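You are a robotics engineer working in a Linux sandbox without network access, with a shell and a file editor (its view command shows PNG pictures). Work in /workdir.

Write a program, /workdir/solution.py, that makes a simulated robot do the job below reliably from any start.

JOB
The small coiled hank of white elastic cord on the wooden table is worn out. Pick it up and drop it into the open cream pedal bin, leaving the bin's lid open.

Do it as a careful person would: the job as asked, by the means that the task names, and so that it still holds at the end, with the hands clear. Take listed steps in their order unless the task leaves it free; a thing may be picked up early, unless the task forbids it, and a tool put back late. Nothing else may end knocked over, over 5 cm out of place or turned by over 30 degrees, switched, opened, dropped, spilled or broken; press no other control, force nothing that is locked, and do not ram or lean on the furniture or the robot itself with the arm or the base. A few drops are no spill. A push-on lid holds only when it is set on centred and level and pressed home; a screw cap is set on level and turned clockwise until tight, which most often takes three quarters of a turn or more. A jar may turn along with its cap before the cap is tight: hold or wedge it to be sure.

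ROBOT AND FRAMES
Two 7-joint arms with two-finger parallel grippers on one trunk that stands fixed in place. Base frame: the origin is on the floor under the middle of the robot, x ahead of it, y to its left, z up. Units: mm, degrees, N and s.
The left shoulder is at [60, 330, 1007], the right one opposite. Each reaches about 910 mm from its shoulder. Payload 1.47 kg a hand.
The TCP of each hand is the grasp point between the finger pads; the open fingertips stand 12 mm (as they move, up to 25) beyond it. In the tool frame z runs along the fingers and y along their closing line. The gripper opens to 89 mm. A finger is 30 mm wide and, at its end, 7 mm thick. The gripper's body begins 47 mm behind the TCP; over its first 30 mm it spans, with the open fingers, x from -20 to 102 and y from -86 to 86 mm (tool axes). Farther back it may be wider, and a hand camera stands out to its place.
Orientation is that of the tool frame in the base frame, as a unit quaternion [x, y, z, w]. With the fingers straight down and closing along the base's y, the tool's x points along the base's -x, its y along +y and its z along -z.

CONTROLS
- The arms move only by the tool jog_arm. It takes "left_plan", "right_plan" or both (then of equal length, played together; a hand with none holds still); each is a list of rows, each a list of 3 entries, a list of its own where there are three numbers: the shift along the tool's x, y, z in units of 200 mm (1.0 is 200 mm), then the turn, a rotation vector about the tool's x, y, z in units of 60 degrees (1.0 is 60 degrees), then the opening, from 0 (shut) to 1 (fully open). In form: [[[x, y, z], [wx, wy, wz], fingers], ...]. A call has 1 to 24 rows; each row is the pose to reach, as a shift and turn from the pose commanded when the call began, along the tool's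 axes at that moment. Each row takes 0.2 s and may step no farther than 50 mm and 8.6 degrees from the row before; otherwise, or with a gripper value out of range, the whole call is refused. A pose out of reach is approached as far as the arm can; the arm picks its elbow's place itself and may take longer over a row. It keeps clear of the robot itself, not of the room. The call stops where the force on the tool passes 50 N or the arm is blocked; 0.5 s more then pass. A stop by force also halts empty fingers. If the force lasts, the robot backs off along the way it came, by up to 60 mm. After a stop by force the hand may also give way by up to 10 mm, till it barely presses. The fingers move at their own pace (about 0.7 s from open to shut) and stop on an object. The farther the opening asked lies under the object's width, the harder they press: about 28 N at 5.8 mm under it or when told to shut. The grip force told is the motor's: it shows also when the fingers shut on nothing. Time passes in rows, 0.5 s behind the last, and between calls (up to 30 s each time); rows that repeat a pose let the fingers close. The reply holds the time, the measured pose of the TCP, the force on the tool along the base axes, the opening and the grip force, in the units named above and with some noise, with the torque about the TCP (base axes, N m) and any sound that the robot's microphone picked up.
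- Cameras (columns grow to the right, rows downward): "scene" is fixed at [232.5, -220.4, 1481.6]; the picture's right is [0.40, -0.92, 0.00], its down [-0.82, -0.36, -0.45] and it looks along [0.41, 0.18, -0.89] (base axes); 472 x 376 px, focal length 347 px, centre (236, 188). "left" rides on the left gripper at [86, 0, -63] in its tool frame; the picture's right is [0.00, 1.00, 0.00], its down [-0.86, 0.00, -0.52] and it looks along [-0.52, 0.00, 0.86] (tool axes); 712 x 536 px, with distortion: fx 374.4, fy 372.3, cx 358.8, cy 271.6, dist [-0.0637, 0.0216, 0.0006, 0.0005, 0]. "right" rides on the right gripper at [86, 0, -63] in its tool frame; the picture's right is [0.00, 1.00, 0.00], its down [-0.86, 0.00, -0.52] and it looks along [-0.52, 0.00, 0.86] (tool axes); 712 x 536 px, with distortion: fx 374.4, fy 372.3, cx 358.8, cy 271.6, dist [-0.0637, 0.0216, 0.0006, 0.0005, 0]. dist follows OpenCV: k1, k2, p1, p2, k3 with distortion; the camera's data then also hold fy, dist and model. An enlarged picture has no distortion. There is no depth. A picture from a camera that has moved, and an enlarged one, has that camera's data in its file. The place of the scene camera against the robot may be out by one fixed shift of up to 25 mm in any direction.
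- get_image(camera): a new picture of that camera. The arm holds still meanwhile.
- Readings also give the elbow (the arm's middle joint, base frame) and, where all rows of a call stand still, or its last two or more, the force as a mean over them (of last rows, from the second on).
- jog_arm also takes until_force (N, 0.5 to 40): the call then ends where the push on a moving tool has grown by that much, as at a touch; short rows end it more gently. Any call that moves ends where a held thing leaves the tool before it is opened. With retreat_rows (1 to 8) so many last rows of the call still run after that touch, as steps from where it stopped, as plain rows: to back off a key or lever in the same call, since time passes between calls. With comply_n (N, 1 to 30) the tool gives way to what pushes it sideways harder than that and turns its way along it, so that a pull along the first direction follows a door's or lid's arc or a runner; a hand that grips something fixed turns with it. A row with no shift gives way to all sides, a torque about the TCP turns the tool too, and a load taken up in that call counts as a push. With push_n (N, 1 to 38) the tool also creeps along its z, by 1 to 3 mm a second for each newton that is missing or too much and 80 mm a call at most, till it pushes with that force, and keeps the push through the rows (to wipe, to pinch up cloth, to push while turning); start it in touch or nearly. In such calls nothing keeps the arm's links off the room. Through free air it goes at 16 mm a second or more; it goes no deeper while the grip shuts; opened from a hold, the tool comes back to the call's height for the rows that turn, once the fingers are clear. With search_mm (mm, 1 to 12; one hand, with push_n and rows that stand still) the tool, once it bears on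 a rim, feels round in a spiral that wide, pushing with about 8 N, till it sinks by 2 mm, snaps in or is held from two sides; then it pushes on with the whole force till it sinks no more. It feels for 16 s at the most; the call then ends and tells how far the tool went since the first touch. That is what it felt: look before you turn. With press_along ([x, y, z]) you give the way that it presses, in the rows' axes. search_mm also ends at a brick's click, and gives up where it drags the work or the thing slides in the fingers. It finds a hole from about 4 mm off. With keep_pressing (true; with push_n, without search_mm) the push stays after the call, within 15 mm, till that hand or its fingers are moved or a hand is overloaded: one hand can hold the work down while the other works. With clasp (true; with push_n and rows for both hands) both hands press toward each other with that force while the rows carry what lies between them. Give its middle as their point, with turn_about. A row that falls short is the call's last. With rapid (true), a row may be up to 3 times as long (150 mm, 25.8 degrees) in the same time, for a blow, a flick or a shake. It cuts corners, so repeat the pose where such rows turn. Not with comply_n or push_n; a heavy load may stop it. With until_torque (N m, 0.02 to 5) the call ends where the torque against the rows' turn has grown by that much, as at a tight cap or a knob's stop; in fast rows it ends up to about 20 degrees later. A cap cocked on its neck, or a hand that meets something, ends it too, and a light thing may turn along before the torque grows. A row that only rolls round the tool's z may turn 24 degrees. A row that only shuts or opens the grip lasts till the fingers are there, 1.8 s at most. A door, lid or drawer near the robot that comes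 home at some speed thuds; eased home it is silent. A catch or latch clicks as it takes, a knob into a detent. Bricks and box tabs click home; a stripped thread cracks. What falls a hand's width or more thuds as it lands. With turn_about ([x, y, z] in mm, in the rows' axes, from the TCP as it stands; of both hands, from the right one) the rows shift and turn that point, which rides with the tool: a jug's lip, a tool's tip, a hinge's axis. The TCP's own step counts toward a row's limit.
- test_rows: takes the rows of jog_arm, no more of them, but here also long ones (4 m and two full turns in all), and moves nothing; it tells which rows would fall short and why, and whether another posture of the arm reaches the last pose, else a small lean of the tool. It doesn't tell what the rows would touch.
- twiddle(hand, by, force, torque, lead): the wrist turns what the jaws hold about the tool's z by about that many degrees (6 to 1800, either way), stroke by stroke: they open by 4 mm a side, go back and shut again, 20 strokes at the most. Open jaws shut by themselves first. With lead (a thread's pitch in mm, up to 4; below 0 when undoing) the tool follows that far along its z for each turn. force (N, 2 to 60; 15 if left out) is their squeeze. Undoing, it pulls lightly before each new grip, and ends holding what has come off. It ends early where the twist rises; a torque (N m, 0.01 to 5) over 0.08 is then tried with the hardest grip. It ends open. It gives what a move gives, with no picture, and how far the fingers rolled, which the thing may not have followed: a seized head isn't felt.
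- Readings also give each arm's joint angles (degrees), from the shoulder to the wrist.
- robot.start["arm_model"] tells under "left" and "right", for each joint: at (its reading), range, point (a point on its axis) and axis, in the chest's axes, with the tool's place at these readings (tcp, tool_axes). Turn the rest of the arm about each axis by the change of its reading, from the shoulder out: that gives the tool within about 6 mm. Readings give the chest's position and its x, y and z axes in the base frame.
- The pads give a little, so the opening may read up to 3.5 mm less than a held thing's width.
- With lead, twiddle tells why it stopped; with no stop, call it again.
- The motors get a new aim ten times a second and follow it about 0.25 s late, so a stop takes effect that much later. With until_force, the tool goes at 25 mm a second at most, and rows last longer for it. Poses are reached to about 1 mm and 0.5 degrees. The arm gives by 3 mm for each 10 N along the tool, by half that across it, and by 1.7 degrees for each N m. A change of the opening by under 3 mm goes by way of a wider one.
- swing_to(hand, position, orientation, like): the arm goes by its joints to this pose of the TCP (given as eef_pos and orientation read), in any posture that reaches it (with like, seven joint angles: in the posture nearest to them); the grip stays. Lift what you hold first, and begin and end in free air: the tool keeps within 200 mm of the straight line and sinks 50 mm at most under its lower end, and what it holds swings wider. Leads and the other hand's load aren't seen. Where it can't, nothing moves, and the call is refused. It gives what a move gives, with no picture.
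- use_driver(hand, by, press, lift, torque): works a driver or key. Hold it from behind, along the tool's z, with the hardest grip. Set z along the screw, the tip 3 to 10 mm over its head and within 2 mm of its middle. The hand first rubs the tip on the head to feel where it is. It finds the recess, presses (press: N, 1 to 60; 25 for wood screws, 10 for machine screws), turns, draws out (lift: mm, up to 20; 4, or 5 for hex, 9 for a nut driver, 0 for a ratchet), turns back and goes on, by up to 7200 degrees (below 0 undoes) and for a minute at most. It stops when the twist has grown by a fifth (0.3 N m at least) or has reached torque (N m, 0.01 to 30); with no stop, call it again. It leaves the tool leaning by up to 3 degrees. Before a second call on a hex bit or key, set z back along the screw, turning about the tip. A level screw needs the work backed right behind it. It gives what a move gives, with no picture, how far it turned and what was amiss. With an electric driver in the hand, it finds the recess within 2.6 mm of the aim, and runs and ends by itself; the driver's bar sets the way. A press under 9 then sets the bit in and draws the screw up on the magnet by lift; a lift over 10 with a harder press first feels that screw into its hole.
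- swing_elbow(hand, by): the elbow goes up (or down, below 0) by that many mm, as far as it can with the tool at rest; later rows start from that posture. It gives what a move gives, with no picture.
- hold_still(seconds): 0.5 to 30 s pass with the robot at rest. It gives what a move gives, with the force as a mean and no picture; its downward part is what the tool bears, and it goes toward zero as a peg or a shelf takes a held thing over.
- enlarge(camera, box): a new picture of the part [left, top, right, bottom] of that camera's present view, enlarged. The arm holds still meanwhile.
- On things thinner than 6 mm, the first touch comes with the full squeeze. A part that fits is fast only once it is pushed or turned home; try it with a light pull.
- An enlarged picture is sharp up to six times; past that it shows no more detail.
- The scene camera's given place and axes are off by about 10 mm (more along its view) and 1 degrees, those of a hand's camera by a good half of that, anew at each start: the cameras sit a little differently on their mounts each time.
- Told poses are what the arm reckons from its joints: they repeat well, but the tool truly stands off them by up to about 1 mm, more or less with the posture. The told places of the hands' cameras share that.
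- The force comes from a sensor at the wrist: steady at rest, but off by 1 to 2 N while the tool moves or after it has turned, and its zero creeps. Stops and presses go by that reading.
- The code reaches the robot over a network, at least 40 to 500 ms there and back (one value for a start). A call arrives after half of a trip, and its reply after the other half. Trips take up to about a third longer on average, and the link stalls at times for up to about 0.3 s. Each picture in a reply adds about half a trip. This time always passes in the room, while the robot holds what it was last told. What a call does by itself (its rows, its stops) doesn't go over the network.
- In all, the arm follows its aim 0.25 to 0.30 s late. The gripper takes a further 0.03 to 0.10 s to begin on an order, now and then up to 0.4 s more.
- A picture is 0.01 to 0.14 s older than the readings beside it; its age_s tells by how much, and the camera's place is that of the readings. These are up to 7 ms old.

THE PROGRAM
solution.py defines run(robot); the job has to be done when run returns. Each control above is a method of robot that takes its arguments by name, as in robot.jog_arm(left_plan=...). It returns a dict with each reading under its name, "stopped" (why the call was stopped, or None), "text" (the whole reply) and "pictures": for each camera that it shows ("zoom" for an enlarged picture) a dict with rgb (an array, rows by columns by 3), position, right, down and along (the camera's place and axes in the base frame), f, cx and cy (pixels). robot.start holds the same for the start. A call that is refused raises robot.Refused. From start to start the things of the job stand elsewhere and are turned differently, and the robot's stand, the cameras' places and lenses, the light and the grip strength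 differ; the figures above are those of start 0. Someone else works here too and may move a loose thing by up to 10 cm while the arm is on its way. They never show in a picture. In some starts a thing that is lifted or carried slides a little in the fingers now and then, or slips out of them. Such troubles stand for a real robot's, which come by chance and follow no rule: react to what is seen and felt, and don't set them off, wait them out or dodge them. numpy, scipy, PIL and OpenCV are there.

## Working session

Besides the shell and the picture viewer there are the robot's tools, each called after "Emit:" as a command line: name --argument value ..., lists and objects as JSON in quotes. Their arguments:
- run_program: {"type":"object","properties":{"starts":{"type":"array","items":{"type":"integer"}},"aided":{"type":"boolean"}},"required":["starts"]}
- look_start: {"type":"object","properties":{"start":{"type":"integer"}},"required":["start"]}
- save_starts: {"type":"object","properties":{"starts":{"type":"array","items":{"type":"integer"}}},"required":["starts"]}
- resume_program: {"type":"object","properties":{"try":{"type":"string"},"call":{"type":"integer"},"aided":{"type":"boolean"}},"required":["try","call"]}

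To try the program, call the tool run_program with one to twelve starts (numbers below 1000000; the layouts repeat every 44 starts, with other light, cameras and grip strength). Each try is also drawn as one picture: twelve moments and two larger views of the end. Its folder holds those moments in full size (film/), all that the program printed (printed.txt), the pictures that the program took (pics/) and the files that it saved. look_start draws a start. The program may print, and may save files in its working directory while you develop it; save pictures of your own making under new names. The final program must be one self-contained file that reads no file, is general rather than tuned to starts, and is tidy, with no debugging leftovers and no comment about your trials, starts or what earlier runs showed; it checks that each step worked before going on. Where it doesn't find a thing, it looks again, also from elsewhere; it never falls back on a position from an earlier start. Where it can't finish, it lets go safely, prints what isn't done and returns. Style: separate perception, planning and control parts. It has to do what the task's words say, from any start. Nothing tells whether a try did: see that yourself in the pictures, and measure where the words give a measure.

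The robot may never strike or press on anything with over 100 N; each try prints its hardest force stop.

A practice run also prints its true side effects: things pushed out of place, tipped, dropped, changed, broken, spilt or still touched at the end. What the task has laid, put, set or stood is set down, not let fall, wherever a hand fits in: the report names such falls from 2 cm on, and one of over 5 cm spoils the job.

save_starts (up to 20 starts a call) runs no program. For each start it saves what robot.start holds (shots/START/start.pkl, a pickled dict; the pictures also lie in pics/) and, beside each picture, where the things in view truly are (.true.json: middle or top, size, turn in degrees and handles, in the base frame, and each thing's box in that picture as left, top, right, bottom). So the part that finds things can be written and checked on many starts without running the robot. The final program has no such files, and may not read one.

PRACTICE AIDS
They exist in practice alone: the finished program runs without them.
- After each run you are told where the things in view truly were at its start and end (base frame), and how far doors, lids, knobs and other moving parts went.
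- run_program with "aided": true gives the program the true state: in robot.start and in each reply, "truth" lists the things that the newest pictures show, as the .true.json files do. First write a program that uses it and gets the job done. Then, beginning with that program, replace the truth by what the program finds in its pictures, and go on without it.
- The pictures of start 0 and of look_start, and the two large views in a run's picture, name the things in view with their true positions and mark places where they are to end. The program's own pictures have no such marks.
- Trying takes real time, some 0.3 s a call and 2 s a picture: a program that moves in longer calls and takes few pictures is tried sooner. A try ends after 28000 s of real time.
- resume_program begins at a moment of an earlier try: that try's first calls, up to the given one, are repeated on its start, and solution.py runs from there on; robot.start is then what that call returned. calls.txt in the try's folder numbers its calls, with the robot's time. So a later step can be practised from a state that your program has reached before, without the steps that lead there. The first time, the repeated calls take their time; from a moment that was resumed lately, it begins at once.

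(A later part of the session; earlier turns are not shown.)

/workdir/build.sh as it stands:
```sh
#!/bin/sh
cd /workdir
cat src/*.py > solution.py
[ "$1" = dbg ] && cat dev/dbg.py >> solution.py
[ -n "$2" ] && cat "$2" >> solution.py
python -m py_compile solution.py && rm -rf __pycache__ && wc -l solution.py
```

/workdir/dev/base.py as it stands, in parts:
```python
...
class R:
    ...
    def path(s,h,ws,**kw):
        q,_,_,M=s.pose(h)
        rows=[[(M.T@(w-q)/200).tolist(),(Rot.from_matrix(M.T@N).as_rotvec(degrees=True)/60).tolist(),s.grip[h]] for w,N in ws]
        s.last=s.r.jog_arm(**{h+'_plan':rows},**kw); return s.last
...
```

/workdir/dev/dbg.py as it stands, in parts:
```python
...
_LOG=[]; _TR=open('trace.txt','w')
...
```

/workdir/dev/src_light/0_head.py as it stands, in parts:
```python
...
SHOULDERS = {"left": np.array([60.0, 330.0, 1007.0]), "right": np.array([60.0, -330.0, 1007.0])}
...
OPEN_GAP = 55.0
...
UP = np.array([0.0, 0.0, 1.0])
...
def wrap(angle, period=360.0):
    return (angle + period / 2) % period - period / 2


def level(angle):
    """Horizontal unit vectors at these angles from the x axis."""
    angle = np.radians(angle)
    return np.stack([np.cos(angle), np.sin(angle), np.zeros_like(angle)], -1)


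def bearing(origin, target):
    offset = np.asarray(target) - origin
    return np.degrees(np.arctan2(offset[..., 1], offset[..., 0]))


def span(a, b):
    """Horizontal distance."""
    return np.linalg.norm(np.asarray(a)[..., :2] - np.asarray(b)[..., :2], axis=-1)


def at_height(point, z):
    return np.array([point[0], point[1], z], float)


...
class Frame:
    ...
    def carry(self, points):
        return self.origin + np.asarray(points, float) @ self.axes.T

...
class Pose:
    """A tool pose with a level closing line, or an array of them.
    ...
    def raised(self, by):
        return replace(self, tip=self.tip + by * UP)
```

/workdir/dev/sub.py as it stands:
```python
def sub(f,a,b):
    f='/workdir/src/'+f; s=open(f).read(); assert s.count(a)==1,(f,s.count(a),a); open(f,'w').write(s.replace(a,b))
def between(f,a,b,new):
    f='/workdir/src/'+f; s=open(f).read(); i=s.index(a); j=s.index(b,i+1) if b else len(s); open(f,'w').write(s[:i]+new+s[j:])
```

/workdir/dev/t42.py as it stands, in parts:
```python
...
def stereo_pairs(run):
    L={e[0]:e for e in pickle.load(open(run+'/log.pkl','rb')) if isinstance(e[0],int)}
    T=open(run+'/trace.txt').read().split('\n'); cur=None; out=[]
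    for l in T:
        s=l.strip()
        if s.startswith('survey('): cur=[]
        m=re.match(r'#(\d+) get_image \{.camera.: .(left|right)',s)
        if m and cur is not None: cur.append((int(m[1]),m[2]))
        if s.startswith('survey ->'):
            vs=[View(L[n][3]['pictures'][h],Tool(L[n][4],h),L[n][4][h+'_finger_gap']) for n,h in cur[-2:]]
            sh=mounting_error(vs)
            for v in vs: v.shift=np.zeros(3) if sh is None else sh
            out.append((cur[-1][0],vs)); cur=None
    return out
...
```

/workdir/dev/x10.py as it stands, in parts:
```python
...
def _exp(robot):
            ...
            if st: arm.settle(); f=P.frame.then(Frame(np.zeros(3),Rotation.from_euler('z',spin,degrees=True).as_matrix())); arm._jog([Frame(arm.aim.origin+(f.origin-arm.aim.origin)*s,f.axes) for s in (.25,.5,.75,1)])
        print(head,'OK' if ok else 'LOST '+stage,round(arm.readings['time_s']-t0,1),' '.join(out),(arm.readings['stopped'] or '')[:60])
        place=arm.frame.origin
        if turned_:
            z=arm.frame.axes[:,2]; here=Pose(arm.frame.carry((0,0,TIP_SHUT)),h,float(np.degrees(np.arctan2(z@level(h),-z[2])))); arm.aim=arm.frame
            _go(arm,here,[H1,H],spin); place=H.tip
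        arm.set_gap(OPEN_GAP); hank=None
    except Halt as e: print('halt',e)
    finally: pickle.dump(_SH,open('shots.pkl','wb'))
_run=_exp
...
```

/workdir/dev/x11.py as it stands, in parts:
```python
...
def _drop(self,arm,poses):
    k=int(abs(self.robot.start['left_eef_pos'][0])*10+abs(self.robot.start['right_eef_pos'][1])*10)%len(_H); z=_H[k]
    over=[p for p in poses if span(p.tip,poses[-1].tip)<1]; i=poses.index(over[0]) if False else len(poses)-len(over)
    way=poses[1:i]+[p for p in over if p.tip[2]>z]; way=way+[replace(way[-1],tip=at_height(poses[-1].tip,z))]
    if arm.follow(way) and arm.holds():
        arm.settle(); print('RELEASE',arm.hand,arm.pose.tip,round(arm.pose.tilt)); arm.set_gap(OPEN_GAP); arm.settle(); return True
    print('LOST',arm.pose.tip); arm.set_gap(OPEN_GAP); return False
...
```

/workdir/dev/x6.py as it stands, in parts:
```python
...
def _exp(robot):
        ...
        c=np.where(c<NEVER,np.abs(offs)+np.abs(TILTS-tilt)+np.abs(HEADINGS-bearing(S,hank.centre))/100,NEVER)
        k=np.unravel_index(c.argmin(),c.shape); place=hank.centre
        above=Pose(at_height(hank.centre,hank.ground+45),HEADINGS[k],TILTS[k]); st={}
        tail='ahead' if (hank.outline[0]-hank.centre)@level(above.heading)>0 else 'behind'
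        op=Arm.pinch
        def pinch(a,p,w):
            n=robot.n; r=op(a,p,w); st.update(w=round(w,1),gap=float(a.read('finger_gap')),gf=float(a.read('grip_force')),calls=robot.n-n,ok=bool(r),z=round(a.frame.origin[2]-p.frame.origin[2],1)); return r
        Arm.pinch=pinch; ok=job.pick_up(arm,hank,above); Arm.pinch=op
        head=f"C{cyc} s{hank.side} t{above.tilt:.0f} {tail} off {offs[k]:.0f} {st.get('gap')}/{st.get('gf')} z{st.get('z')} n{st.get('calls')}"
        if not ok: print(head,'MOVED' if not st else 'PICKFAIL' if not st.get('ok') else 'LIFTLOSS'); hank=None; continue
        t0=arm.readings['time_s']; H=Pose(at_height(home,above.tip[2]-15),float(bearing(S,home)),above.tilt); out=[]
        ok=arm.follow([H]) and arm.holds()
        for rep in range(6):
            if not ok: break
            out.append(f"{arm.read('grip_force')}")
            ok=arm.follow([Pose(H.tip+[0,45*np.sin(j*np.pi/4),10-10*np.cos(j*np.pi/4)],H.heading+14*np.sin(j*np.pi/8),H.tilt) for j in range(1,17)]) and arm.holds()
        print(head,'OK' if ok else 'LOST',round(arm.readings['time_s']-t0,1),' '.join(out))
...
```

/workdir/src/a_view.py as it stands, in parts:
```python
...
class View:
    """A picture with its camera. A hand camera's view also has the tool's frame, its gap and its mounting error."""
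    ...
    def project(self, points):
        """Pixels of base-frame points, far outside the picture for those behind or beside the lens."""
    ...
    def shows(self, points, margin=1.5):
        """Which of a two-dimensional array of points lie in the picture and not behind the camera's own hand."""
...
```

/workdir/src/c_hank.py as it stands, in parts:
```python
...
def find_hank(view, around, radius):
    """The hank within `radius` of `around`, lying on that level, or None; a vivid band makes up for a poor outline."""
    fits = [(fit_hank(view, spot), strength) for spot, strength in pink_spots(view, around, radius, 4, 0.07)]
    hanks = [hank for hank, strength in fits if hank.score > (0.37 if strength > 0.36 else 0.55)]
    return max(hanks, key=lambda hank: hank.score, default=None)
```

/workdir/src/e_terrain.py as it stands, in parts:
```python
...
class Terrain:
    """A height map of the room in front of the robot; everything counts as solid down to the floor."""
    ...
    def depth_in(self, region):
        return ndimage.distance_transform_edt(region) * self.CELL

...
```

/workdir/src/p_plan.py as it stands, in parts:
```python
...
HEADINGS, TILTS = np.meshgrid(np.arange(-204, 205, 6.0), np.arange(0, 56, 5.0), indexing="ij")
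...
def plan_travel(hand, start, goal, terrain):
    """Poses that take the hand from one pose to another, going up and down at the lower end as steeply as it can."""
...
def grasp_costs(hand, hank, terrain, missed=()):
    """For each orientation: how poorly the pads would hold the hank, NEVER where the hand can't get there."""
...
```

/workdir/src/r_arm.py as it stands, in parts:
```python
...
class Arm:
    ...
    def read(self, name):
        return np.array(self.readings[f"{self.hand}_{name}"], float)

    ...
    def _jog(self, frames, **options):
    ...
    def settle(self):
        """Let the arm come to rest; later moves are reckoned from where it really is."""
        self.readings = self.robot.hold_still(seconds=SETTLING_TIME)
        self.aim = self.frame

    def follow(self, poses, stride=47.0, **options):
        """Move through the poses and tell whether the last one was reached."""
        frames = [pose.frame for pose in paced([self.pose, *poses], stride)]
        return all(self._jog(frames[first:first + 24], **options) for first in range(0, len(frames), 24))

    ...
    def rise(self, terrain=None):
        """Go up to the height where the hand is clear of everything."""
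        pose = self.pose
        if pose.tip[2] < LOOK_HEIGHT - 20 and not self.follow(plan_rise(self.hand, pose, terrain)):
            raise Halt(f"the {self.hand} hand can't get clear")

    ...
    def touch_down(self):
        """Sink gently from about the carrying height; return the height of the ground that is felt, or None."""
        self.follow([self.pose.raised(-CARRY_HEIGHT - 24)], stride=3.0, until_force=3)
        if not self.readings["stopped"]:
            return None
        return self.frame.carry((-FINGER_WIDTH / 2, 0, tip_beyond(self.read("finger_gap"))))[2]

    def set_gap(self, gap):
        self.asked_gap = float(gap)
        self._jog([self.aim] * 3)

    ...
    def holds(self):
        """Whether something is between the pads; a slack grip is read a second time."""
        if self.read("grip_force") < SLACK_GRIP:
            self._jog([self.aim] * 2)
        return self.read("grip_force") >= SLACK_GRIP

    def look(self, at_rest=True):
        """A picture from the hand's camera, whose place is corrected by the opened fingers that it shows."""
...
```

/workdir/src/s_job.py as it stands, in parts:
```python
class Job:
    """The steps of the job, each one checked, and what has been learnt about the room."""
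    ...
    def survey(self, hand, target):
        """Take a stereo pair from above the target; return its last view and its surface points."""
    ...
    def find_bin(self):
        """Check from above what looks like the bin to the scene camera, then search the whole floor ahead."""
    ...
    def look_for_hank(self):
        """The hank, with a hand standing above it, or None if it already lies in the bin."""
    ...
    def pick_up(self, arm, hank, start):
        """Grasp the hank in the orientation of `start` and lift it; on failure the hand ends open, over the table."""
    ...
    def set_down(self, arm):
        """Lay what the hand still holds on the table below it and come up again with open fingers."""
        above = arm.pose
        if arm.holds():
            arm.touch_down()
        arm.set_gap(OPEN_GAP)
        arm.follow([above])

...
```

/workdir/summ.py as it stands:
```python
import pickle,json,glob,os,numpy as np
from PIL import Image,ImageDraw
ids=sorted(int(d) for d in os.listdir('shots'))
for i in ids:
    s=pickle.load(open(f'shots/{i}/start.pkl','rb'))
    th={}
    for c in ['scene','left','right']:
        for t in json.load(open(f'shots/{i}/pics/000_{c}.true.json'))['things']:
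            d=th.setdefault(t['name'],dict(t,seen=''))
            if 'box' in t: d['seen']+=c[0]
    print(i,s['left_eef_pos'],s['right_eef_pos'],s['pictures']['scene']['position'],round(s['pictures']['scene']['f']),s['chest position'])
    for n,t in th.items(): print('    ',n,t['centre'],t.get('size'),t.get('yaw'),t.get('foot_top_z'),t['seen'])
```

```bash
cd /workdir && python - <<'E'
import sys; sys.path.insert(0,'dev')
from sub import *
between('b_stereo.py',"    # Blank surfaces match anywhere",None,'''    # Blank surfaces match anywhere, so only sizeable patches of matches whose fine detail agrees are kept.
    a, b = (grey - cv2.GaussianBlur(grey, (0, 0), 4) for grey in (image.mean(2) for image in pair))
    b = cv2.remap(b, u - disparity, v, cv2.INTER_LINEAR)
    ab, aa, bb = (cv2.blur(product, (13, 13)) for product in (a * b, a * a, b * b))
    sound = (ab > 0.6 * np.sqrt(np.abs(aa * bb))) & first.shows(points, margin=3) & second.shows(points, margin=3)
    patches, _ = cv2.filterSpeckles((16 * disparity * sound).astype(np.int16), 0, 400, 32)
    return points[patches > 16 * 4]


''')
E
tail -c 200 src/b_stereo.py | cat -A | tail -4; ./build.sh dbg
```

```text
    patches, _ = cv2.filterSpeckles((16 * disparity * sound).astype(np.int16), 0, 400, 32)$
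    return points[patches > 16 * 4]$
$
$
1244 solution.py
```

Emit:
run_program --starts '[110,116,134,135,136,137,138,139,140,141,142,143]'

```text
start 110: the program ran to its end; ended at 224 s after 125 calls; force stops 0; side effects: none; picture: runs/058_start110/film.png
truly, at the start (base frame, mm): elastic cord hank middle [832.0, 256.0, 753.0], turned -76.0 degrees; pedal bin middle [518.0, -262.0, 172.0], turned 105.0 degrees
truly, at the end (base frame, mm): elastic cord hank middle [493.0, -222.0, 27.0], turned 123.0 degrees; pedal bin middle [518.0, -262.0, 172.0], turned 105.0 degrees
truly, parts that move: pedal bin lid turns from 0 (shut) to 94 (open) degrees: 94 at the start, 94 to 94 on the way, 94 at the end; left craft cupboard door turns from 0 (shut) to 108 (open) degrees: 0 at the start, 0 to 0 on the way, 0 at the end; pedal turns from 0 (shut) to 6 (open) degrees: -0 at the start, -0 to -0 on the way, -0 at the end
Done: the hank lies in the bin.

start 116: the program ran to its end; ended at 126 s after 82 calls; force stops 0; side effects: elastic hank was dropped, not set down; picture: runs/058_start116/film.png
truly, at the start (base frame, mm): elastic cord hank middle [783.0, 125.0, 753.0], turned -36.0 degrees; pedal bin middle [381.0, 67.0, 172.0], turned 56.0 degrees
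truly, at the end (base frame, mm): elastic cord hank middle [378.0, 30.0, 27.0], turned 165.0 degrees; pedal bin middle [381.0, 67.0, 172.0], turned 56.0 degrees
truly, parts that move: pedal bin lid turns from 0 (shut) to 94 (open) degrees: 94 at the start, 94 to 94 on the way, 94 at the end
Done: the hank lies in the bin.

start 134: the program ran to its end; ended at 150 s after 92 calls; force stops 0; side effects: none; picture: runs/058_start134/film.png
truly, at the start (base frame, mm): elastic cord hank middle [627.0, -39.0, 753.0], turned -151.0 degrees; pedal bin middle [407.0, -91.0, 172.0], turned 49.0 degrees; sponge middle [769.0, -515.0, 816.0]
truly, at the end (base frame, mm): elastic cord hank middle [407.0, -79.0, 27.0], turned 179.0 degrees; pedal bin middle [407.0, -91.0, 172.0], turned 49.0 degrees
truly, parts that move: pedal bin lid turns from 0 (shut) to 94 (open) degrees: 94 at the start, 94 to 94 on the way, 94 at the end; pedal turns from 0 (shut) to 6 (open) degrees: -0 at the start, -0 to -0 on the way, -0 at the end
Done: the hank lies in the bin.

start 135: the program ran to its end; ended at 93 s after 67 calls; force stops 0; side effects: none; picture: runs/058_start135/film.png
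truly, at the start (base frame, mm): elastic cord hank middle [464.0, 632.0, 753.0], turned -26.0 degrees; pedal bin middle [581.0, -58.0, 172.0], turned 77.0 degrees; die press lever middle [584.0, 768.0, 881.0], turned to -0.0 degrees (shut 0.0, open 36.0)
truly, at the end (base frame, mm): elastic cord hank middle [561.0, -83.0, 27.0], turned -75.0 degrees; pedal bin middle [581.0, -58.0, 172.0], turned 77.0 degrees; die press lever middle [584.0, 768.0, 881.0], turned to -0.0 degrees (shut 0.0, open 36.0)
truly, parts that move: die press lever turns from 0 (shut) to 36 (open) degrees: -0 at the start, -0 to -0 on the way, -0 at the end; pedal bin lid turns from 0 (shut) to 94 (open) degrees: 94 at the start, 94 to 94 on the way, 94 at the end; pedal turns from 0 (shut) to 6 (open) degrees: -0 at the start, -0 to -0 on the way, -0 at the end
Done: the hank lies in the bin.

start 136: the program ran to its end; ended at 196 s after 131 calls; force stops 0; side effects: elastic hank on the floor; picture: runs/058_start136/film.png
truly, at the start (base frame, mm): elastic cord hank middle [760.0, 83.0, 753.0], turned -160.0 degrees; pedal bin middle [508.0, -185.0, 172.0], turned -131.0 degrees
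truly, at the end (base frame, mm): elastic cord hank middle [792.0, -161.0, 3.0], turned 132.0 degrees; pedal bin middle [508.0, -185.0, 172.0], turned -131.0 degrees
truly, parts that move: pedal bin lid turns from 0 (shut) to 94 (open) degrees: 94 at the start, 94 to 94 on the way, 94 at the end
Not done: putting the hank into the bin, because the hank was found neither on the table nor in the bin.

start 137: the program ran to its end; ended at 135 s after 86 calls; force stops 0; side effects: elastic hank was dropped, not set down; picture: runs/058_start137/film.png
truly, at the start (base frame, mm): elastic cord hank middle [825.0, 250.0, 753.0], turned 1.0 degrees; pedal bin middle [373.0, -226.0, 172.0], turned -91.0 degrees
truly, at the end (base frame, mm): elastic cord hank middle [279.0, -260.0, 27.0], turned -44.0 degrees; pedal bin middle [373.0, -226.0, 172.0], turned -91.0 degrees
truly, parts that move: pedal bin lid turns from 0 (shut) to 94 (open) degrees: 94 at the start, 94 to 94 on the way, 94 at the end; left craft cupboard door turns from 0 (shut) to 108 (open) degrees: 0 at the start, 0 to 0 on the way, 0 at the end
Done: the hank lies in the bin.

start 138: the program ran to its end; ended at 902 s after 571 calls; force stops 0; side effects: none; picture: runs/058_start138/film.png
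truly, at the start (base frame, mm): elastic cord hank middle [718.0, 149.0, 753.0], turned -60.0 degrees; pedal bin middle [619.0, -290.0, 172.0], turned -144.0 degrees
truly, at the end (base frame, mm): elastic cord hank middle [770.0, -44.0, 758.0], turned 29.0 degrees; pedal bin middle [619.0, -290.0, 172.0], turned -144.0 degrees
Not done: putting the hank into the bin, because the hank could not be held all the way to the bin.

start 139: the program ran to its end; ended at 114 s after 71 calls; force stops 0; side effects: none; picture: runs/058_start139/film.png
truly, at the start (base frame, mm): elastic cord hank middle [790.0, 117.0, 753.0], turned 177.0 degrees; pedal bin middle [438.0, -137.0, 172.0], turned -73.0 degrees
truly, at the end (base frame, mm): elastic cord hank middle [447.0, -140.0, 26.0], turned -158.0 degrees; pedal bin middle [438.0, -137.0, 172.0], turned -73.0 degrees
truly, parts that move: pedal bin lid turns from 0 (shut) to 94 (open) degrees: 94 at the start, 94 to 94 on the way, 94 at the end; pedal turns from 0 (shut) to 6 (open) degrees: -0 at the start, -0 to -0 on the way, -0 at the end
Done: the hank lies in the bin.

start 140: the program ran to its end; ended at 141 s after 89 calls; force stops 0; side effects: none; picture: runs/058_start140/film.png
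truly, at the start (base frame, mm): elastic cord hank middle [735.0, 210.0, 753.0], turned -162.0 degrees; pedal bin middle [682.0, -163.0, 172.0], turned -65.0 degrees
truly, at the end (base frame, mm): elastic cord hank middle [648.0, -178.0, 27.0], turned 49.0 degrees; pedal bin middle [682.0, -163.0, 172.0], turned -65.0 degrees
truly, parts that move: pedal bin lid turns from 0 (shut) to 94 (open) degrees: 94 at the start, 94 to 94 on the way, 94 at the end; left craft cupboard door turns from 0 (shut) to 108 (open) degrees: 0 at the start, 0 to 0 on the way, 0 at the end
Done: the hank lies in the bin.

start 141: the program ran to its end; ended at 116 s after 78 calls; force stops 0; side effects: none; picture: runs/058_start141/film.png
truly, at the start (base frame, mm): elastic cord hank middle [748.0, 154.0, 753.0], turned 166.0 degrees; pedal bin middle [569.0, -218.0, 172.0], turned 22.0 degrees; sponge middle [875.0, -479.0, 816.0]
truly, at the end (base frame, mm): elastic cord hank middle [578.0, -270.0, 27.0], turned -134.0 degrees; pedal bin middle [569.0, -218.0, 172.0], turned 22.0 degrees
truly, parts that move: pedal bin lid turns from 0 (shut) to 94 (open) degrees: 94 at the start, 94 to 94 on the way, 94 at the end; left craft cupboard door turns from 0 (shut) to 108 (open) degrees: 0 at the start, 0 to 0 on the way, 0 at the end
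Done: the hank lies in the bin.

start 142: the program ran to its end; ended at 124 s after 88 calls; force stops 0; side effects: none; picture: runs/058_start142/film.png
truly, at the start (base frame, mm): elastic cord hank middle [745.0, 79.0, 753.0], turned 104.0 degrees; pedal bin middle [423.0, -79.0, 172.0], turned 70.0 degrees
truly, at the end (base frame, mm): elastic cord hank middle [383.0, -127.0, 26.0], turned -108.0 degrees; pedal bin middle [423.0, -79.0, 172.0], turned 70.0 degrees
truly, parts that move: pedal bin lid turns from 0 (shut) to 94 (open) degrees: 94 at the start, 94 to 94 on the way, 94 at the end; pedal turns from 0 (shut) to 6 (open) degrees: -0 at the start, -0 to -0 on the way, -0 at the end
Done: the hank lies in the bin.

start 143: the program ran to its end; ended at 171 s after 110 calls; force stops 0; side effects: none; picture: runs/058_start143/film.png
truly, at the start (base frame, mm): elastic cord hank middle [600.0, 325.0, 753.0], turned 13.0 degrees; pedal bin middle [514.0, -362.0, 172.0], turned 134.0 degrees
truly, at the end (base frame, mm): elastic cord hank middle [496.0, -332.0, 27.0], turned -71.0 degrees; pedal bin middle [514.0, -362.0, 172.0], turned 134.0 degrees
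truly, parts that move: die press lever turns from 0 (shut) to 36 (open) degrees: -0 at the start, -0 to -0 on the way, -0 at the end; pedal bin lid turns from 0 (shut) to 94 (open) degrees: 94 at the start, 94 to 94 on the way, 94 at the end; pedal turns from 0 (shut) to 6 (open) degrees: -0 at the start, -0 to -0 on the way, -0 at the end
Done: the hank lies in the bin.
```

```bash
cd /workdir && python dev/summ.py 58
```

```text
058_start110 surveys 6 
     829,255,749 l>r c0.48 h48 t30 z791 t30 PICKFAIL 
     751,212,750 l>r c0.49 h60 t0 z792 t0 pinch 26.8/6.1 
     680,60,753 r c0.14 h30 t10 z380 t0 pinch 25.2/8.0 band+ ok
058_start116 surveys 6 
     781,122,749 l c0.37 h-60 t15 z380 t5 pinch 24.8/7.5 LEFT@[432.5, 80.0, 706.0] DROPFAIL band+
058_start134 surveys 5 
     628,-39,751 r c0.14 h0 t0 z380 t0 PICKFAIL 
     687,29,750 r c0.10 h6 t5 z380 t0 pinch 25.7/6.2 band+ ok
058_start135 surveys 4 
     464,628,751 l c0.40 h-54 t0 z423 t0 pinch 24.9/8.4 band+ ok
058_start136 surveys 12 
     766,84,752 l c0.37 h-6 t10 z423 t15 pinch 25.5/7.5 LEFT@[634.6, -80.4, 806.4] DROPFAIL band- cord- notinbin
058_start137 surveys 6 
     819,251,753 l c0.24 h-24 t15 z380 t10 pinch 25.5/8.0 LEFT@[372.7, -224.7, 664.8] DROPFAIL band+
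058_start138 surveys 27 
     718,150,752 l>r c0.58 h-84 t0 z794 t0 pinch 25.2/7.8 LEFT@[719.2, 148.0, 821.7] PICKFAIL 
     721,150,754 l>r c0.71 h-96 t10 z796 t10 pinch 25.2/6.4 
     694,61,753 r c0.13 h18 t10 z380 t0 pinch 25.2/6.6 LEFT@[790.4, -33.2, 818.7] DROPFAIL 
     800,-32,762 r>r c0.50 h-18 t30 z804 t30 pinch 24.1/6.9 LEFT@[798.5, -33.9, 835.9] PICKFAIL 
     801,-33,766 l>r c0.52 h-30 t30 z808 t30 pinch 24.4/7.0 LEFT@[689.8, 55.3, 830.5] 
     699,37,752 r c0.76 h96 t20 z380 t0 pinch 24.9/6.6 LEFT@[795.9, -42.0, 815.4] DROPFAIL 
     772,-12,754 r>r c0.65 h-30 t35 z796 t35 pinch 24.4/6.7 LEFT@[770.4, -11.6, 824.9] PICKFAIL 
     777,-13,752 r>r c0.52 h-18 t55 z794 t55 pinch 23.2/7.3 
     695,61,754 r c0.13 h18 t10 z380 t0 LEFT@[700.2, 62.4, 777.2] pinch 25.2/7.1 LEFT@[791.9, -44.7, 816.9] DROPFAIL 
     770,-43,761 r c1.66 h78 t25 z380 t0 PICKFAIL 
     771,-45,761 r c0.56 h-18 t20 z380 t0 PICKFAIL 
     770,-46,761 r c0.60 h-6 t15 z380 t0 PICKFAIL 
     772,-43,759 r c2.69 h42 t15 z380 t0 PICKFAIL 
     771,-44,760 r c2.19 h90 t40 z380 t0 PICKFAIL 
     771,-44,758 r c1.30 h-30 t30 z380 t0 PICKFAIL 
     771,-44,760 r c1.46 h6 t15 z380 t0 PICKFAIL 
     771,-43,760 r c2.60 h30 t15 z380 t0 PICKFAIL 
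     771,-44,761 r c2.71 h66 t25 z380 t0 PICKFAIL 
     772,-44,760 r c3.45 h-42 t35 z380 t0 PICKFAIL 
     772,-43,759 r c3.96 h18 t25 z380 t0 PICKFAIL
058_start139 surveys 4 
     785,115,749 l c0.40 h-24 t15 z380 t0 pinch 25.3/7.3 band+ ok
058_start140 surveys 5 
     736,210,753 l>r c0.66 h-12 t0 z794 t0 PICKFAIL 
     725,138,753 l c0.86 h-12 t0 z466 t35 pinch 26.0/8.0 band+ ok
058_start141 surveys 4 
     744,155,753 l c0.60 h-42 t0 z466 t25 pinch 25.3/7.9 band+ ok
058_start142 surveys 5 
     741,78,755 r c0.99 h66 t25 z380 t0 pinch 24.0/6.5 band+ ok
058_start143 surveys 5 
     599,324,753 l>r c0.44 h-18 t0 z795 t0 pinch 26.4/7.4 
     637,28,752 r c0.14 h30 t0 z380 t5 pinch 25.5/6.1 band+ ok
```

```bash
cd /workdir && for s in 116 136 137; do echo == $s; n=$(grep -n "^drop(" runs/058_start$s/trace.txt | tail -1 | cut -d: -f1); sed -n "$((n-4)),$((n+14))p" runs/058_start$s/trace.txt | cut -c1-250; done
```

```text
== 116
    #61 t92.8 jog_arm left n1 [784.1, 122.0, 821.2] ask 22.6 gap 24.8 gf 6.5 F [-0.3, 0.2, -2.2] el [ 340.  272. 1091.]  
  follow(left, [Pose([788.1 116.2 800. ] -60 15)]) -> True
  holds(left) -> True
pick_up -> True
drop(left, Plan(left>None cost 0.37 n 19 Pose([781.  122.2 790.5] -60 15)..Pose([378.  64. 380.] -126 5))) ...
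    #62 t94.2 jog_arm left n3 [689.0, 147.2, 814.6] ask 22.6 gap 24.8 gf 7.0 F [-0.1, 0.5, 0.3] el [ 292.  306. 1192.]  
  follow(left, [Pose([750.7 128.1 790.5] -66 15), Pose([720.3 134.1 790.5] -72 15), Pose([690.  140.  790.5] -78 15)]) -> True
  holds(left) -> True
    #63 t95.6 jog_arm left n4 [432.5, 80.0, 706.0] ask 22.6 gap 22.0 gf 0.0 F [-6.4, -0.2, -4.0] el [ 236.  275. 1241.] stopped in row 4 (left hand): the held thing left the tool; the comman ['heard: thud']
  dash(left, [10: ..Pose([378.  64. 639.] -126 5)]) -> False
    #64 t96.7 jog_arm left n2 [439.5, 79.9, 708.7] ask 22.6 gap 22.3 gf 0.0 F [0.0, 0.3, 0.1] el [ 236.  275. 1241.]  
  holds(left) -> False
  #65 t98.5 jog_arm left n3 [439.5, 79.9, 708.7] ask 55.0 gap 55.1 gf 0.1 F [-0.1, 0.4, 0.2] el [ 236.  275. 1241.]  
drop -> False
look_for_hank() ...
  survey(left, [781.  122.2 748.4]) ...
    plan_travel(left, Pose([431.   78.3 680.7] -119 5), Pose([ 389.6  106.4 1075. ] -34 30)) -> [14: ..Pose([ 389.6  106.4 1075. ] -34 30)]
      #66 t102.3 jog_arm left n15 [378.0, 115.0, 1098.7] ask 55.0 gap 55.1 gf 0.1 F [-0.3, 0.1, 0.2] el [-102.  369. 1254.]  
    follow(left, [14: ..Pose([ 389.6  106.4 1075. ] -34 30)]) -> True
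== 136
    #63 t97.2 jog_arm left n1 [766.5, 78.6, 827.2] ask 22.5 gap 25.5 gf 7.5 F [-0.4, 0.0, 0.6] el [ 326.  230. 1096.]  
  follow(left, [Pose([770.4  79.2 799.3] -6 10)]) -> True
  holds(left) -> True
pick_up -> True
drop(left, Plan(left>None cost 0.37 n 17 Pose([766.   84.1 793.9] -6 10)..Pose([ 506.  -192.   423.2] -24 15))) ...
    #64 t98.4 jog_arm left n1 [765.5, 60.5, 819.3] ask 22.5 gap 25.5 gf 7.1 F [-0.4, 0.1, -0.3] el [ 329.  225. 1080.]  
  follow(left, [Pose([770.   60.  793.9] -12 10)]) -> True
  holds(left) -> True
    #65 t100.1 jog_arm left n5 [634.6, -80.4, 806.4] ask 22.5 gap 21.3 gf 0.5 F [0.9, -6.1, 10.8] el [ 263.  190. 1173.] stopped in row 4 (left hand): the held thing left the tool; the comman ['heard: thud']
  dash(left, [11: ..Pose([ 506. -192.  639.] -24 15)]) -> False
    #66 t101.3 jog_arm left n2 [625.5, -73.6, 780.7] ask 22.5 gap 22.0 gf 0.1 F [-0.5, 0.1, -0.1] el [ 265.  186. 1167.]  ['heard: thud']
  holds(left) -> False
  #67 t102.9 jog_arm left n3 [625.6, -73.6, 780.5] ask 55.0 gap 55.1 gf 0.0 F [-0.7, 0.0, -0.2] el [ 265.  186. 1167.]  
drop -> False
look_for_hank() ...
  survey(left, [766.   84.1 750.9]) ...
    plan_travel(left, Pose([631.3 -76.2 756.1] -24 15), Pose([ 590.6  -47.3 1075. ] -35 30)) -> [9: ..Pose([ 590.6  -47.3 1075. ] -35 30)]
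      #68 t105.9 jog_arm left n10 [580.1, -39.3, 1096.5] ask 55.0 gap 55.1 gf 0.0 F [-0.8, 0.8, -0.8] el [ 144.  279. 1288.]  
    follow(left, [9: ..Pose([ 590.6  -47.3 1075. ] -35 30)]) -> True
== 137
    #64 t98.8 jog_arm left n1 [825.8, 247.5, 822.7] ask 22.5 gap 25.5 gf 8.1 F [0.1, 0.0, -0.1] el [ 346.  303. 1085.]  
  follow(left, [Pose([833.1 245.5 800.3] -24 15)]) -> True
  holds(left) -> True
pick_up -> True
drop(left, Plan(left>None cost 0.24 n 24 Pose([819.5 251.4 794.8] -24 15)..Pose([ 374. -232.  380.] -24 10))) ...
    #65 t101.6 jog_arm left n6 [676.3, 63.1, 819.3] ask 22.5 gap 25.5 gf 8.2 F [0.0, -0.1, -0.1] el [ 270.  229. 1192.]  
  follow(left, [6: ..Pose([680.   60.  794.8] -24 10)]) -> True
  holds(left) -> True
    #66 t103.5 jog_arm left n5 [372.7, -224.7, 664.8] ask 22.5 gap 22.0 gf 0.1 F [-0.4, -0.1, -0.1] el [ 167.   83. 1133.] stopped in row 5 (left hand): the held thing left the tool; the comman ['heard: thud']
  dash(left, [12: ..Pose([ 374. -232.  639.] -24 10)]) -> False
    #67 t104.6 jog_arm left n2 [373.2, -224.3, 664.5] ask 22.5 gap 22.0 gf 0.1 F [-0.1, 0.0, 0.1] el [ 167.   83. 1133.]  
  holds(left) -> False
  #68 t107.0 jog_arm left n3 [372.6, -225.2, 664.6] ask 55.0 gap 54.9 gf 0.1 F [-0.1, -0.1, 0.0] el [ 167.   82. 1133.]  
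drop -> False
look_for_hank() ...
  survey(left, [819.5 251.4 748. ]) ...
    plan_travel(left, Pose([ 376.6 -226.3  639.8] -24 10), Pose([ 351.9 -182.8 1075. ] -60 30)) -> [11: ..Pose([ 351.9 -182.8 1075. ] -60 30)]
      #69 t110.2 jog_arm left n11 [344.5, -171.0, 1096.9] ask 55.0 gap 55.3 gf 0.0 F [-1.0, 0.0, -0.4] el [  76.  298. 1302.]  
    follow(left, [11: ..Pose([ 351.9 -182.8 1075. ] -60 30)]) -> True
```

```bash
cd /workdir
cat > dev/x12.py <<'E'

# ---- experiment: tip the hank upright with one fingertip, then close on its faces
_SH=[]
def _snap(arm,tag):
    v=View(dict(rgb=np.zeros((536,712,3),np.uint8),**_CAM[arm.hand])) if False else None
    r=arm.robot.enlarge(camera=arm.hand,box=_BOX[0])
    _SH.append((tag,r['pictures']['zoom']['rgb'][::2,::2])); _LOG.clear()
_BOX=[None]
def aim_box(view):
    p=view.project(view.tool.carry((0,0,18))); _BOX[0]=[int(p[0]-80),int(p[1]-60),int(p[0]+80),int(p[1]+60)]
def rim_pose(hank,angle,overlap,clear,heading=None):
    out=hank.yaw+hank.side*angle; b=bearing(SHOULDERS['left'],hank.centre)
    if heading is None: heading=b+wrap(out+90-b,180)
    u=level(heading+90); u=u*np.sign(u@level(out)); o=hank.outline-hank.centre
    a,bb=(o@u).max()-overlap,(o@u).min()-clear; al=o@level(heading)
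    return Pose(at_height(hank.centre+u*(a+bb)/2+level(heading)*(al.max()+al.min())/2,hank.ground),heading,0.),a-bb,u
def _exp(robot):
    job=Job(robot); _LOG.clear()
    for arm in job.arms.values(): arm.set_gap(OPEN_GAP); arm.rise()
    job.find_bin(); place=None; hand=None; home=None; S=SHOULDERS['left']; arm=job.arms['left']; hank=None
    cases=list(CASES); np.random.default_rng(int(abs(robot.start['left_eef_pos'][0])*10)).shuffle(cases)
    try:
      for cyc in range(len(CASES)+8):
        if not cases: break
        if hank is None:
            job.hand,job.place=hand,place; hank=job.look_for_hank(); hand=job.hand
            if place is not None: print('   far moved',(hank.centre-place)[:2])
            T=job.terrain=Terrain(job.clouds.values(),job.bin,job.table_height)
            if hand!='left': job.survey('left',hank.centre); hand='left'
        if home is None:
            d=T.depth_in(T.bare).clip(0,150)-(span(T.cells,S)-600).clip(min=0)-1e3*~T.bare; home=T.cells.reshape(-1,3)[d.argmax()]; print('home',home,d.max())
        place=hank.centre
        if span(hank.centre,home)>60:
            c=grasp_costs('left',hank,T); k=np.unravel_index(c.argmin(),c.shape)
            above=Pose(at_height(hank.centre,hank.ground+45),HEADINGS[k],TILTS[k])
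            if job.pick_up(arm,hank,above):
                arm.follow([Pose(at_height(home,above.tip[2]),above.heading,above.tilt)]); job.set_down(arm); place=home
            hank=None; continue
        case=cases[0]; P,g,u=rim_pose(hank,*case[:3])
        way=plan_travel('left',arm.pose,P.raised(45),T) or [P.raised(45)]
        arm.follow(way); hank=find_hank(arm.look(),hank.centre,40)
        if hank is None: continue
        P,g,u=rim_pose(hank,*case[:3],P.heading); arm.follow([P.raised(45)])
        ground=arm.touch_down(); v=arm.look(); aim_box(v)
        hank=ground and find_hank(v,at_height(hank.centre,ground+3.5),40)
        if hank is None: arm.follow([P.raised(45)]); continue
        cases.pop(0); place=hank.centre
        P,g,u=rim_pose(hank,*case[:3],P.heading)
        res=flip(arm,P,g,u,case,f'{cyc}')
        arm.follow([P.raised(25)]); held=arm.holds(); gap=arm.read('finger_gap'); _snap(arm,f'{cyc} up {gap:.1f}')
        arm.follow([P.raised(3)]); arm.set_gap(OPEN_GAP); arm.follow([P.raised(45)]); 
        new=find_hank(arm.look(),hank.centre,70)
        print(cyc,case,f's{hank.side}',res,'FLAT' if held and gap<10 else f'held {gap:.1f}' if held else 'none','moved',new and int(span(new.centre,hank.centre)))
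        hank=new
    except Halt as e: print('halt',e)
    finally: pickle.dump(_SH,open('shots.pkl','wb'))
def flip(arm,P,g,u,case,tag):
    angle,overlap,clear,out=case
    arm.follow([P.raised(12)]); arm.set_gap(g); arm.settle(); arm.follow([P.raised(9)]); arm._jog([arm.aim]*2)
    f0=arm.read('force')[2]; F=[]
    for z in (7,6,5,4):
        arm._jog([P.raised(z).frame]*2); F.append(arm.read('force')[2]-f0)
        if F[-1]>1.5: break
    _snap(arm,f'{tag} {case}')
    for share in (1/3,2/3,1):
        Q=replace(P,tip=P.tip+u*out*share+UP*(z+(0.7-z)*share)); arm._jog([Q.frame]*2); F.append(arm.read('force')[2]-f0)
        if share>.5: _snap(arm,f'F {F[-1]:.1f}')
    arm.set_gap(4); _snap(arm,f'shut {arm.read("finger_gap"):.1f} {arm.read("grip_force"):.0f}')
    return f'z{z} F '+' '.join(f'{f:.0f}' for f in F)+f' -> {arm.read("finger_gap"):.1f}/{arm.read("grip_force"):.0f}'
_run=_exp
_print=print; _OUT=open('res.txt','w')
def print(*a,file=_OUT,flush=True): _print(*a,file=file,flush=True)
CASES=[(a,o,c,s) for a in (132,62,-50) for o,c,s in ((1.5,1,0),(3,1,0),(2.5,2.5,3),(4,3,5))]
E
./build.sh dbg dev/x12.py
```

```text
1317 solution.py
```

Emit:
run_program --starts '[11,23,67]'

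```text
start 11: the program ran to its end; ended at 524 s after 445 calls; force stops 1, the hardest at 50 N; side effects: none; picture: runs/059_start11/film.png
truly, at the start (base frame, mm): elastic cord hank middle [600.0, 325.0, 753.0], turned 13.0 degrees; pedal bin middle [514.0, -362.0, 172.0], turned 134.0 degrees
truly, at the end (base frame, mm): elastic cord hank middle [625.0, 236.0, 753.0], turned 13.0 degrees; pedal bin middle [514.0, -362.0, 172.0], turned 134.0 degrees; cotton square middle [925.0, 84.0, 763.0], its own corners [[821.0, 185.0, 764.0], [819.0, -8.0, 763.0], [1017.0, -11.0, 763.0], [1018.0, 182.0, 763.0]], 100% lying open; wool pressing mat middle [930.0, 88.0, 756.0], turned -90.0 degrees

start 23: the program ran to its end; ended at 658 s after 447 calls; force stops 0; side effects: none; picture: runs/059_start23/film.png
truly, at the start (base frame, mm): elastic cord hank middle [536.0, 265.0, 753.0], turned -23.0 degrees; pedal bin middle [630.0, -326.0, 172.0], turned -176.0 degrees; cotton square middle [725.0, -16.0, 763.0], its own corners [[621.0, 85.0, 764.0], [619.0, -108.0, 763.0], [816.0, -111.0, 763.0], [818.0, 83.0, 763.0]], 100% lying open; wool pressing mat middle [730.0, -12.0, 756.0], turned -90.0 degrees; die press lever middle [806.0, 280.0, 881.0], turned to -0.0 degrees (shut 0.0, open 36.0); stiff felt square middle [765.0, 175.0, 751.0], turned -96.0 degrees; sponge middle [958.0, -370.0, 816.0]
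truly, at the end (base frame, mm): elastic cord hank middle [459.0, 166.0, 753.0], turned -30.0 degrees; pedal bin middle [630.0, -326.0, 172.0], turned -176.0 degrees; stiff felt square middle [765.0, 175.0, 751.0], turned -96.0 degrees; cotton square middle [725.0, -16.0, 763.0], its own corners [[621.0, 85.0, 764.0], [619.0, -108.0, 763.0], [816.0, -111.0, 763.0], [818.0, 83.0, 763.0]], 100% lying open; wool pressing mat middle [730.0, -12.0, 756.0], turned -90.0 degrees; die press lever middle [806.0, 280.0, 881.0], turned to -0.0 degrees (shut 0.0, open 36.0); tailor's chalk middle [661.0, 482.0, 753.0], turned -70.0 degrees; stiff felt square middle [833.0, 175.0, 751.0], turned -87.0 degrees; stiff felt square middle [901.0, 175.0, 751.0], turned -78.0 degrees
truly, parts that move: die press lever turns from 0 (shut) to 36 (open) degrees: -0 at the start, -0 to -0 on the way, -0 at the end

start 67: the program ran to its end; ended at 557 s after 487 calls; force stops 2, the hardest at 50 N; side effects: none; picture: runs/059_start67/film.png
truly, at the start (base frame, mm): elastic cord hank middle [536.0, 265.0, 753.0], turned -23.0 degrees; pedal bin middle [630.0, -326.0, 172.0], turned -176.0 degrees; die press lever middle [806.0, 280.0, 881.0], turned to -0.0 degrees (shut 0.0, open 36.0); cotton square middle [725.0, -16.0, 763.0], its own corners [[621.0, 85.0, 764.0], [619.0, -108.0, 763.0], [816.0, -111.0, 763.0], [818.0, 83.0, 763.0]], 100% lying open; stiff felt square middle [765.0, 175.0, 751.0], turned -96.0 degrees; wool pressing mat middle [730.0, -12.0, 756.0], turned -90.0 degrees
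truly, at the end (base frame, mm): elastic cord hank middle [463.0, 21.0, 753.0], turned -20.0 degrees; pedal bin middle [630.0, -326.0, 172.0], turned -176.0 degrees; cotton square middle [725.0, -16.0, 763.0], its own corners [[621.0, 85.0, 764.0], [619.0, -108.0, 763.0], [816.0, -111.0, 763.0], [818.0, 83.0, 763.0]], 100% lying open; wool pressing mat middle [730.0, -12.0, 756.0], turned -90.0 degrees; stiff felt square middle [765.0, 175.0, 751.0], turned -96.0 degrees; stiff felt square middle [833.0, 175.0, 751.0], turned -87.0 degrees; die press lever middle [806.0, 280.0, 881.0], turned to -0.0 degrees (shut 0.0, open 36.0)
truly, parts that move: die press lever turns from 0 (shut) to 36 (open) degrees: -0 at the start, -0 to -0 on the way, -0 at the end
```

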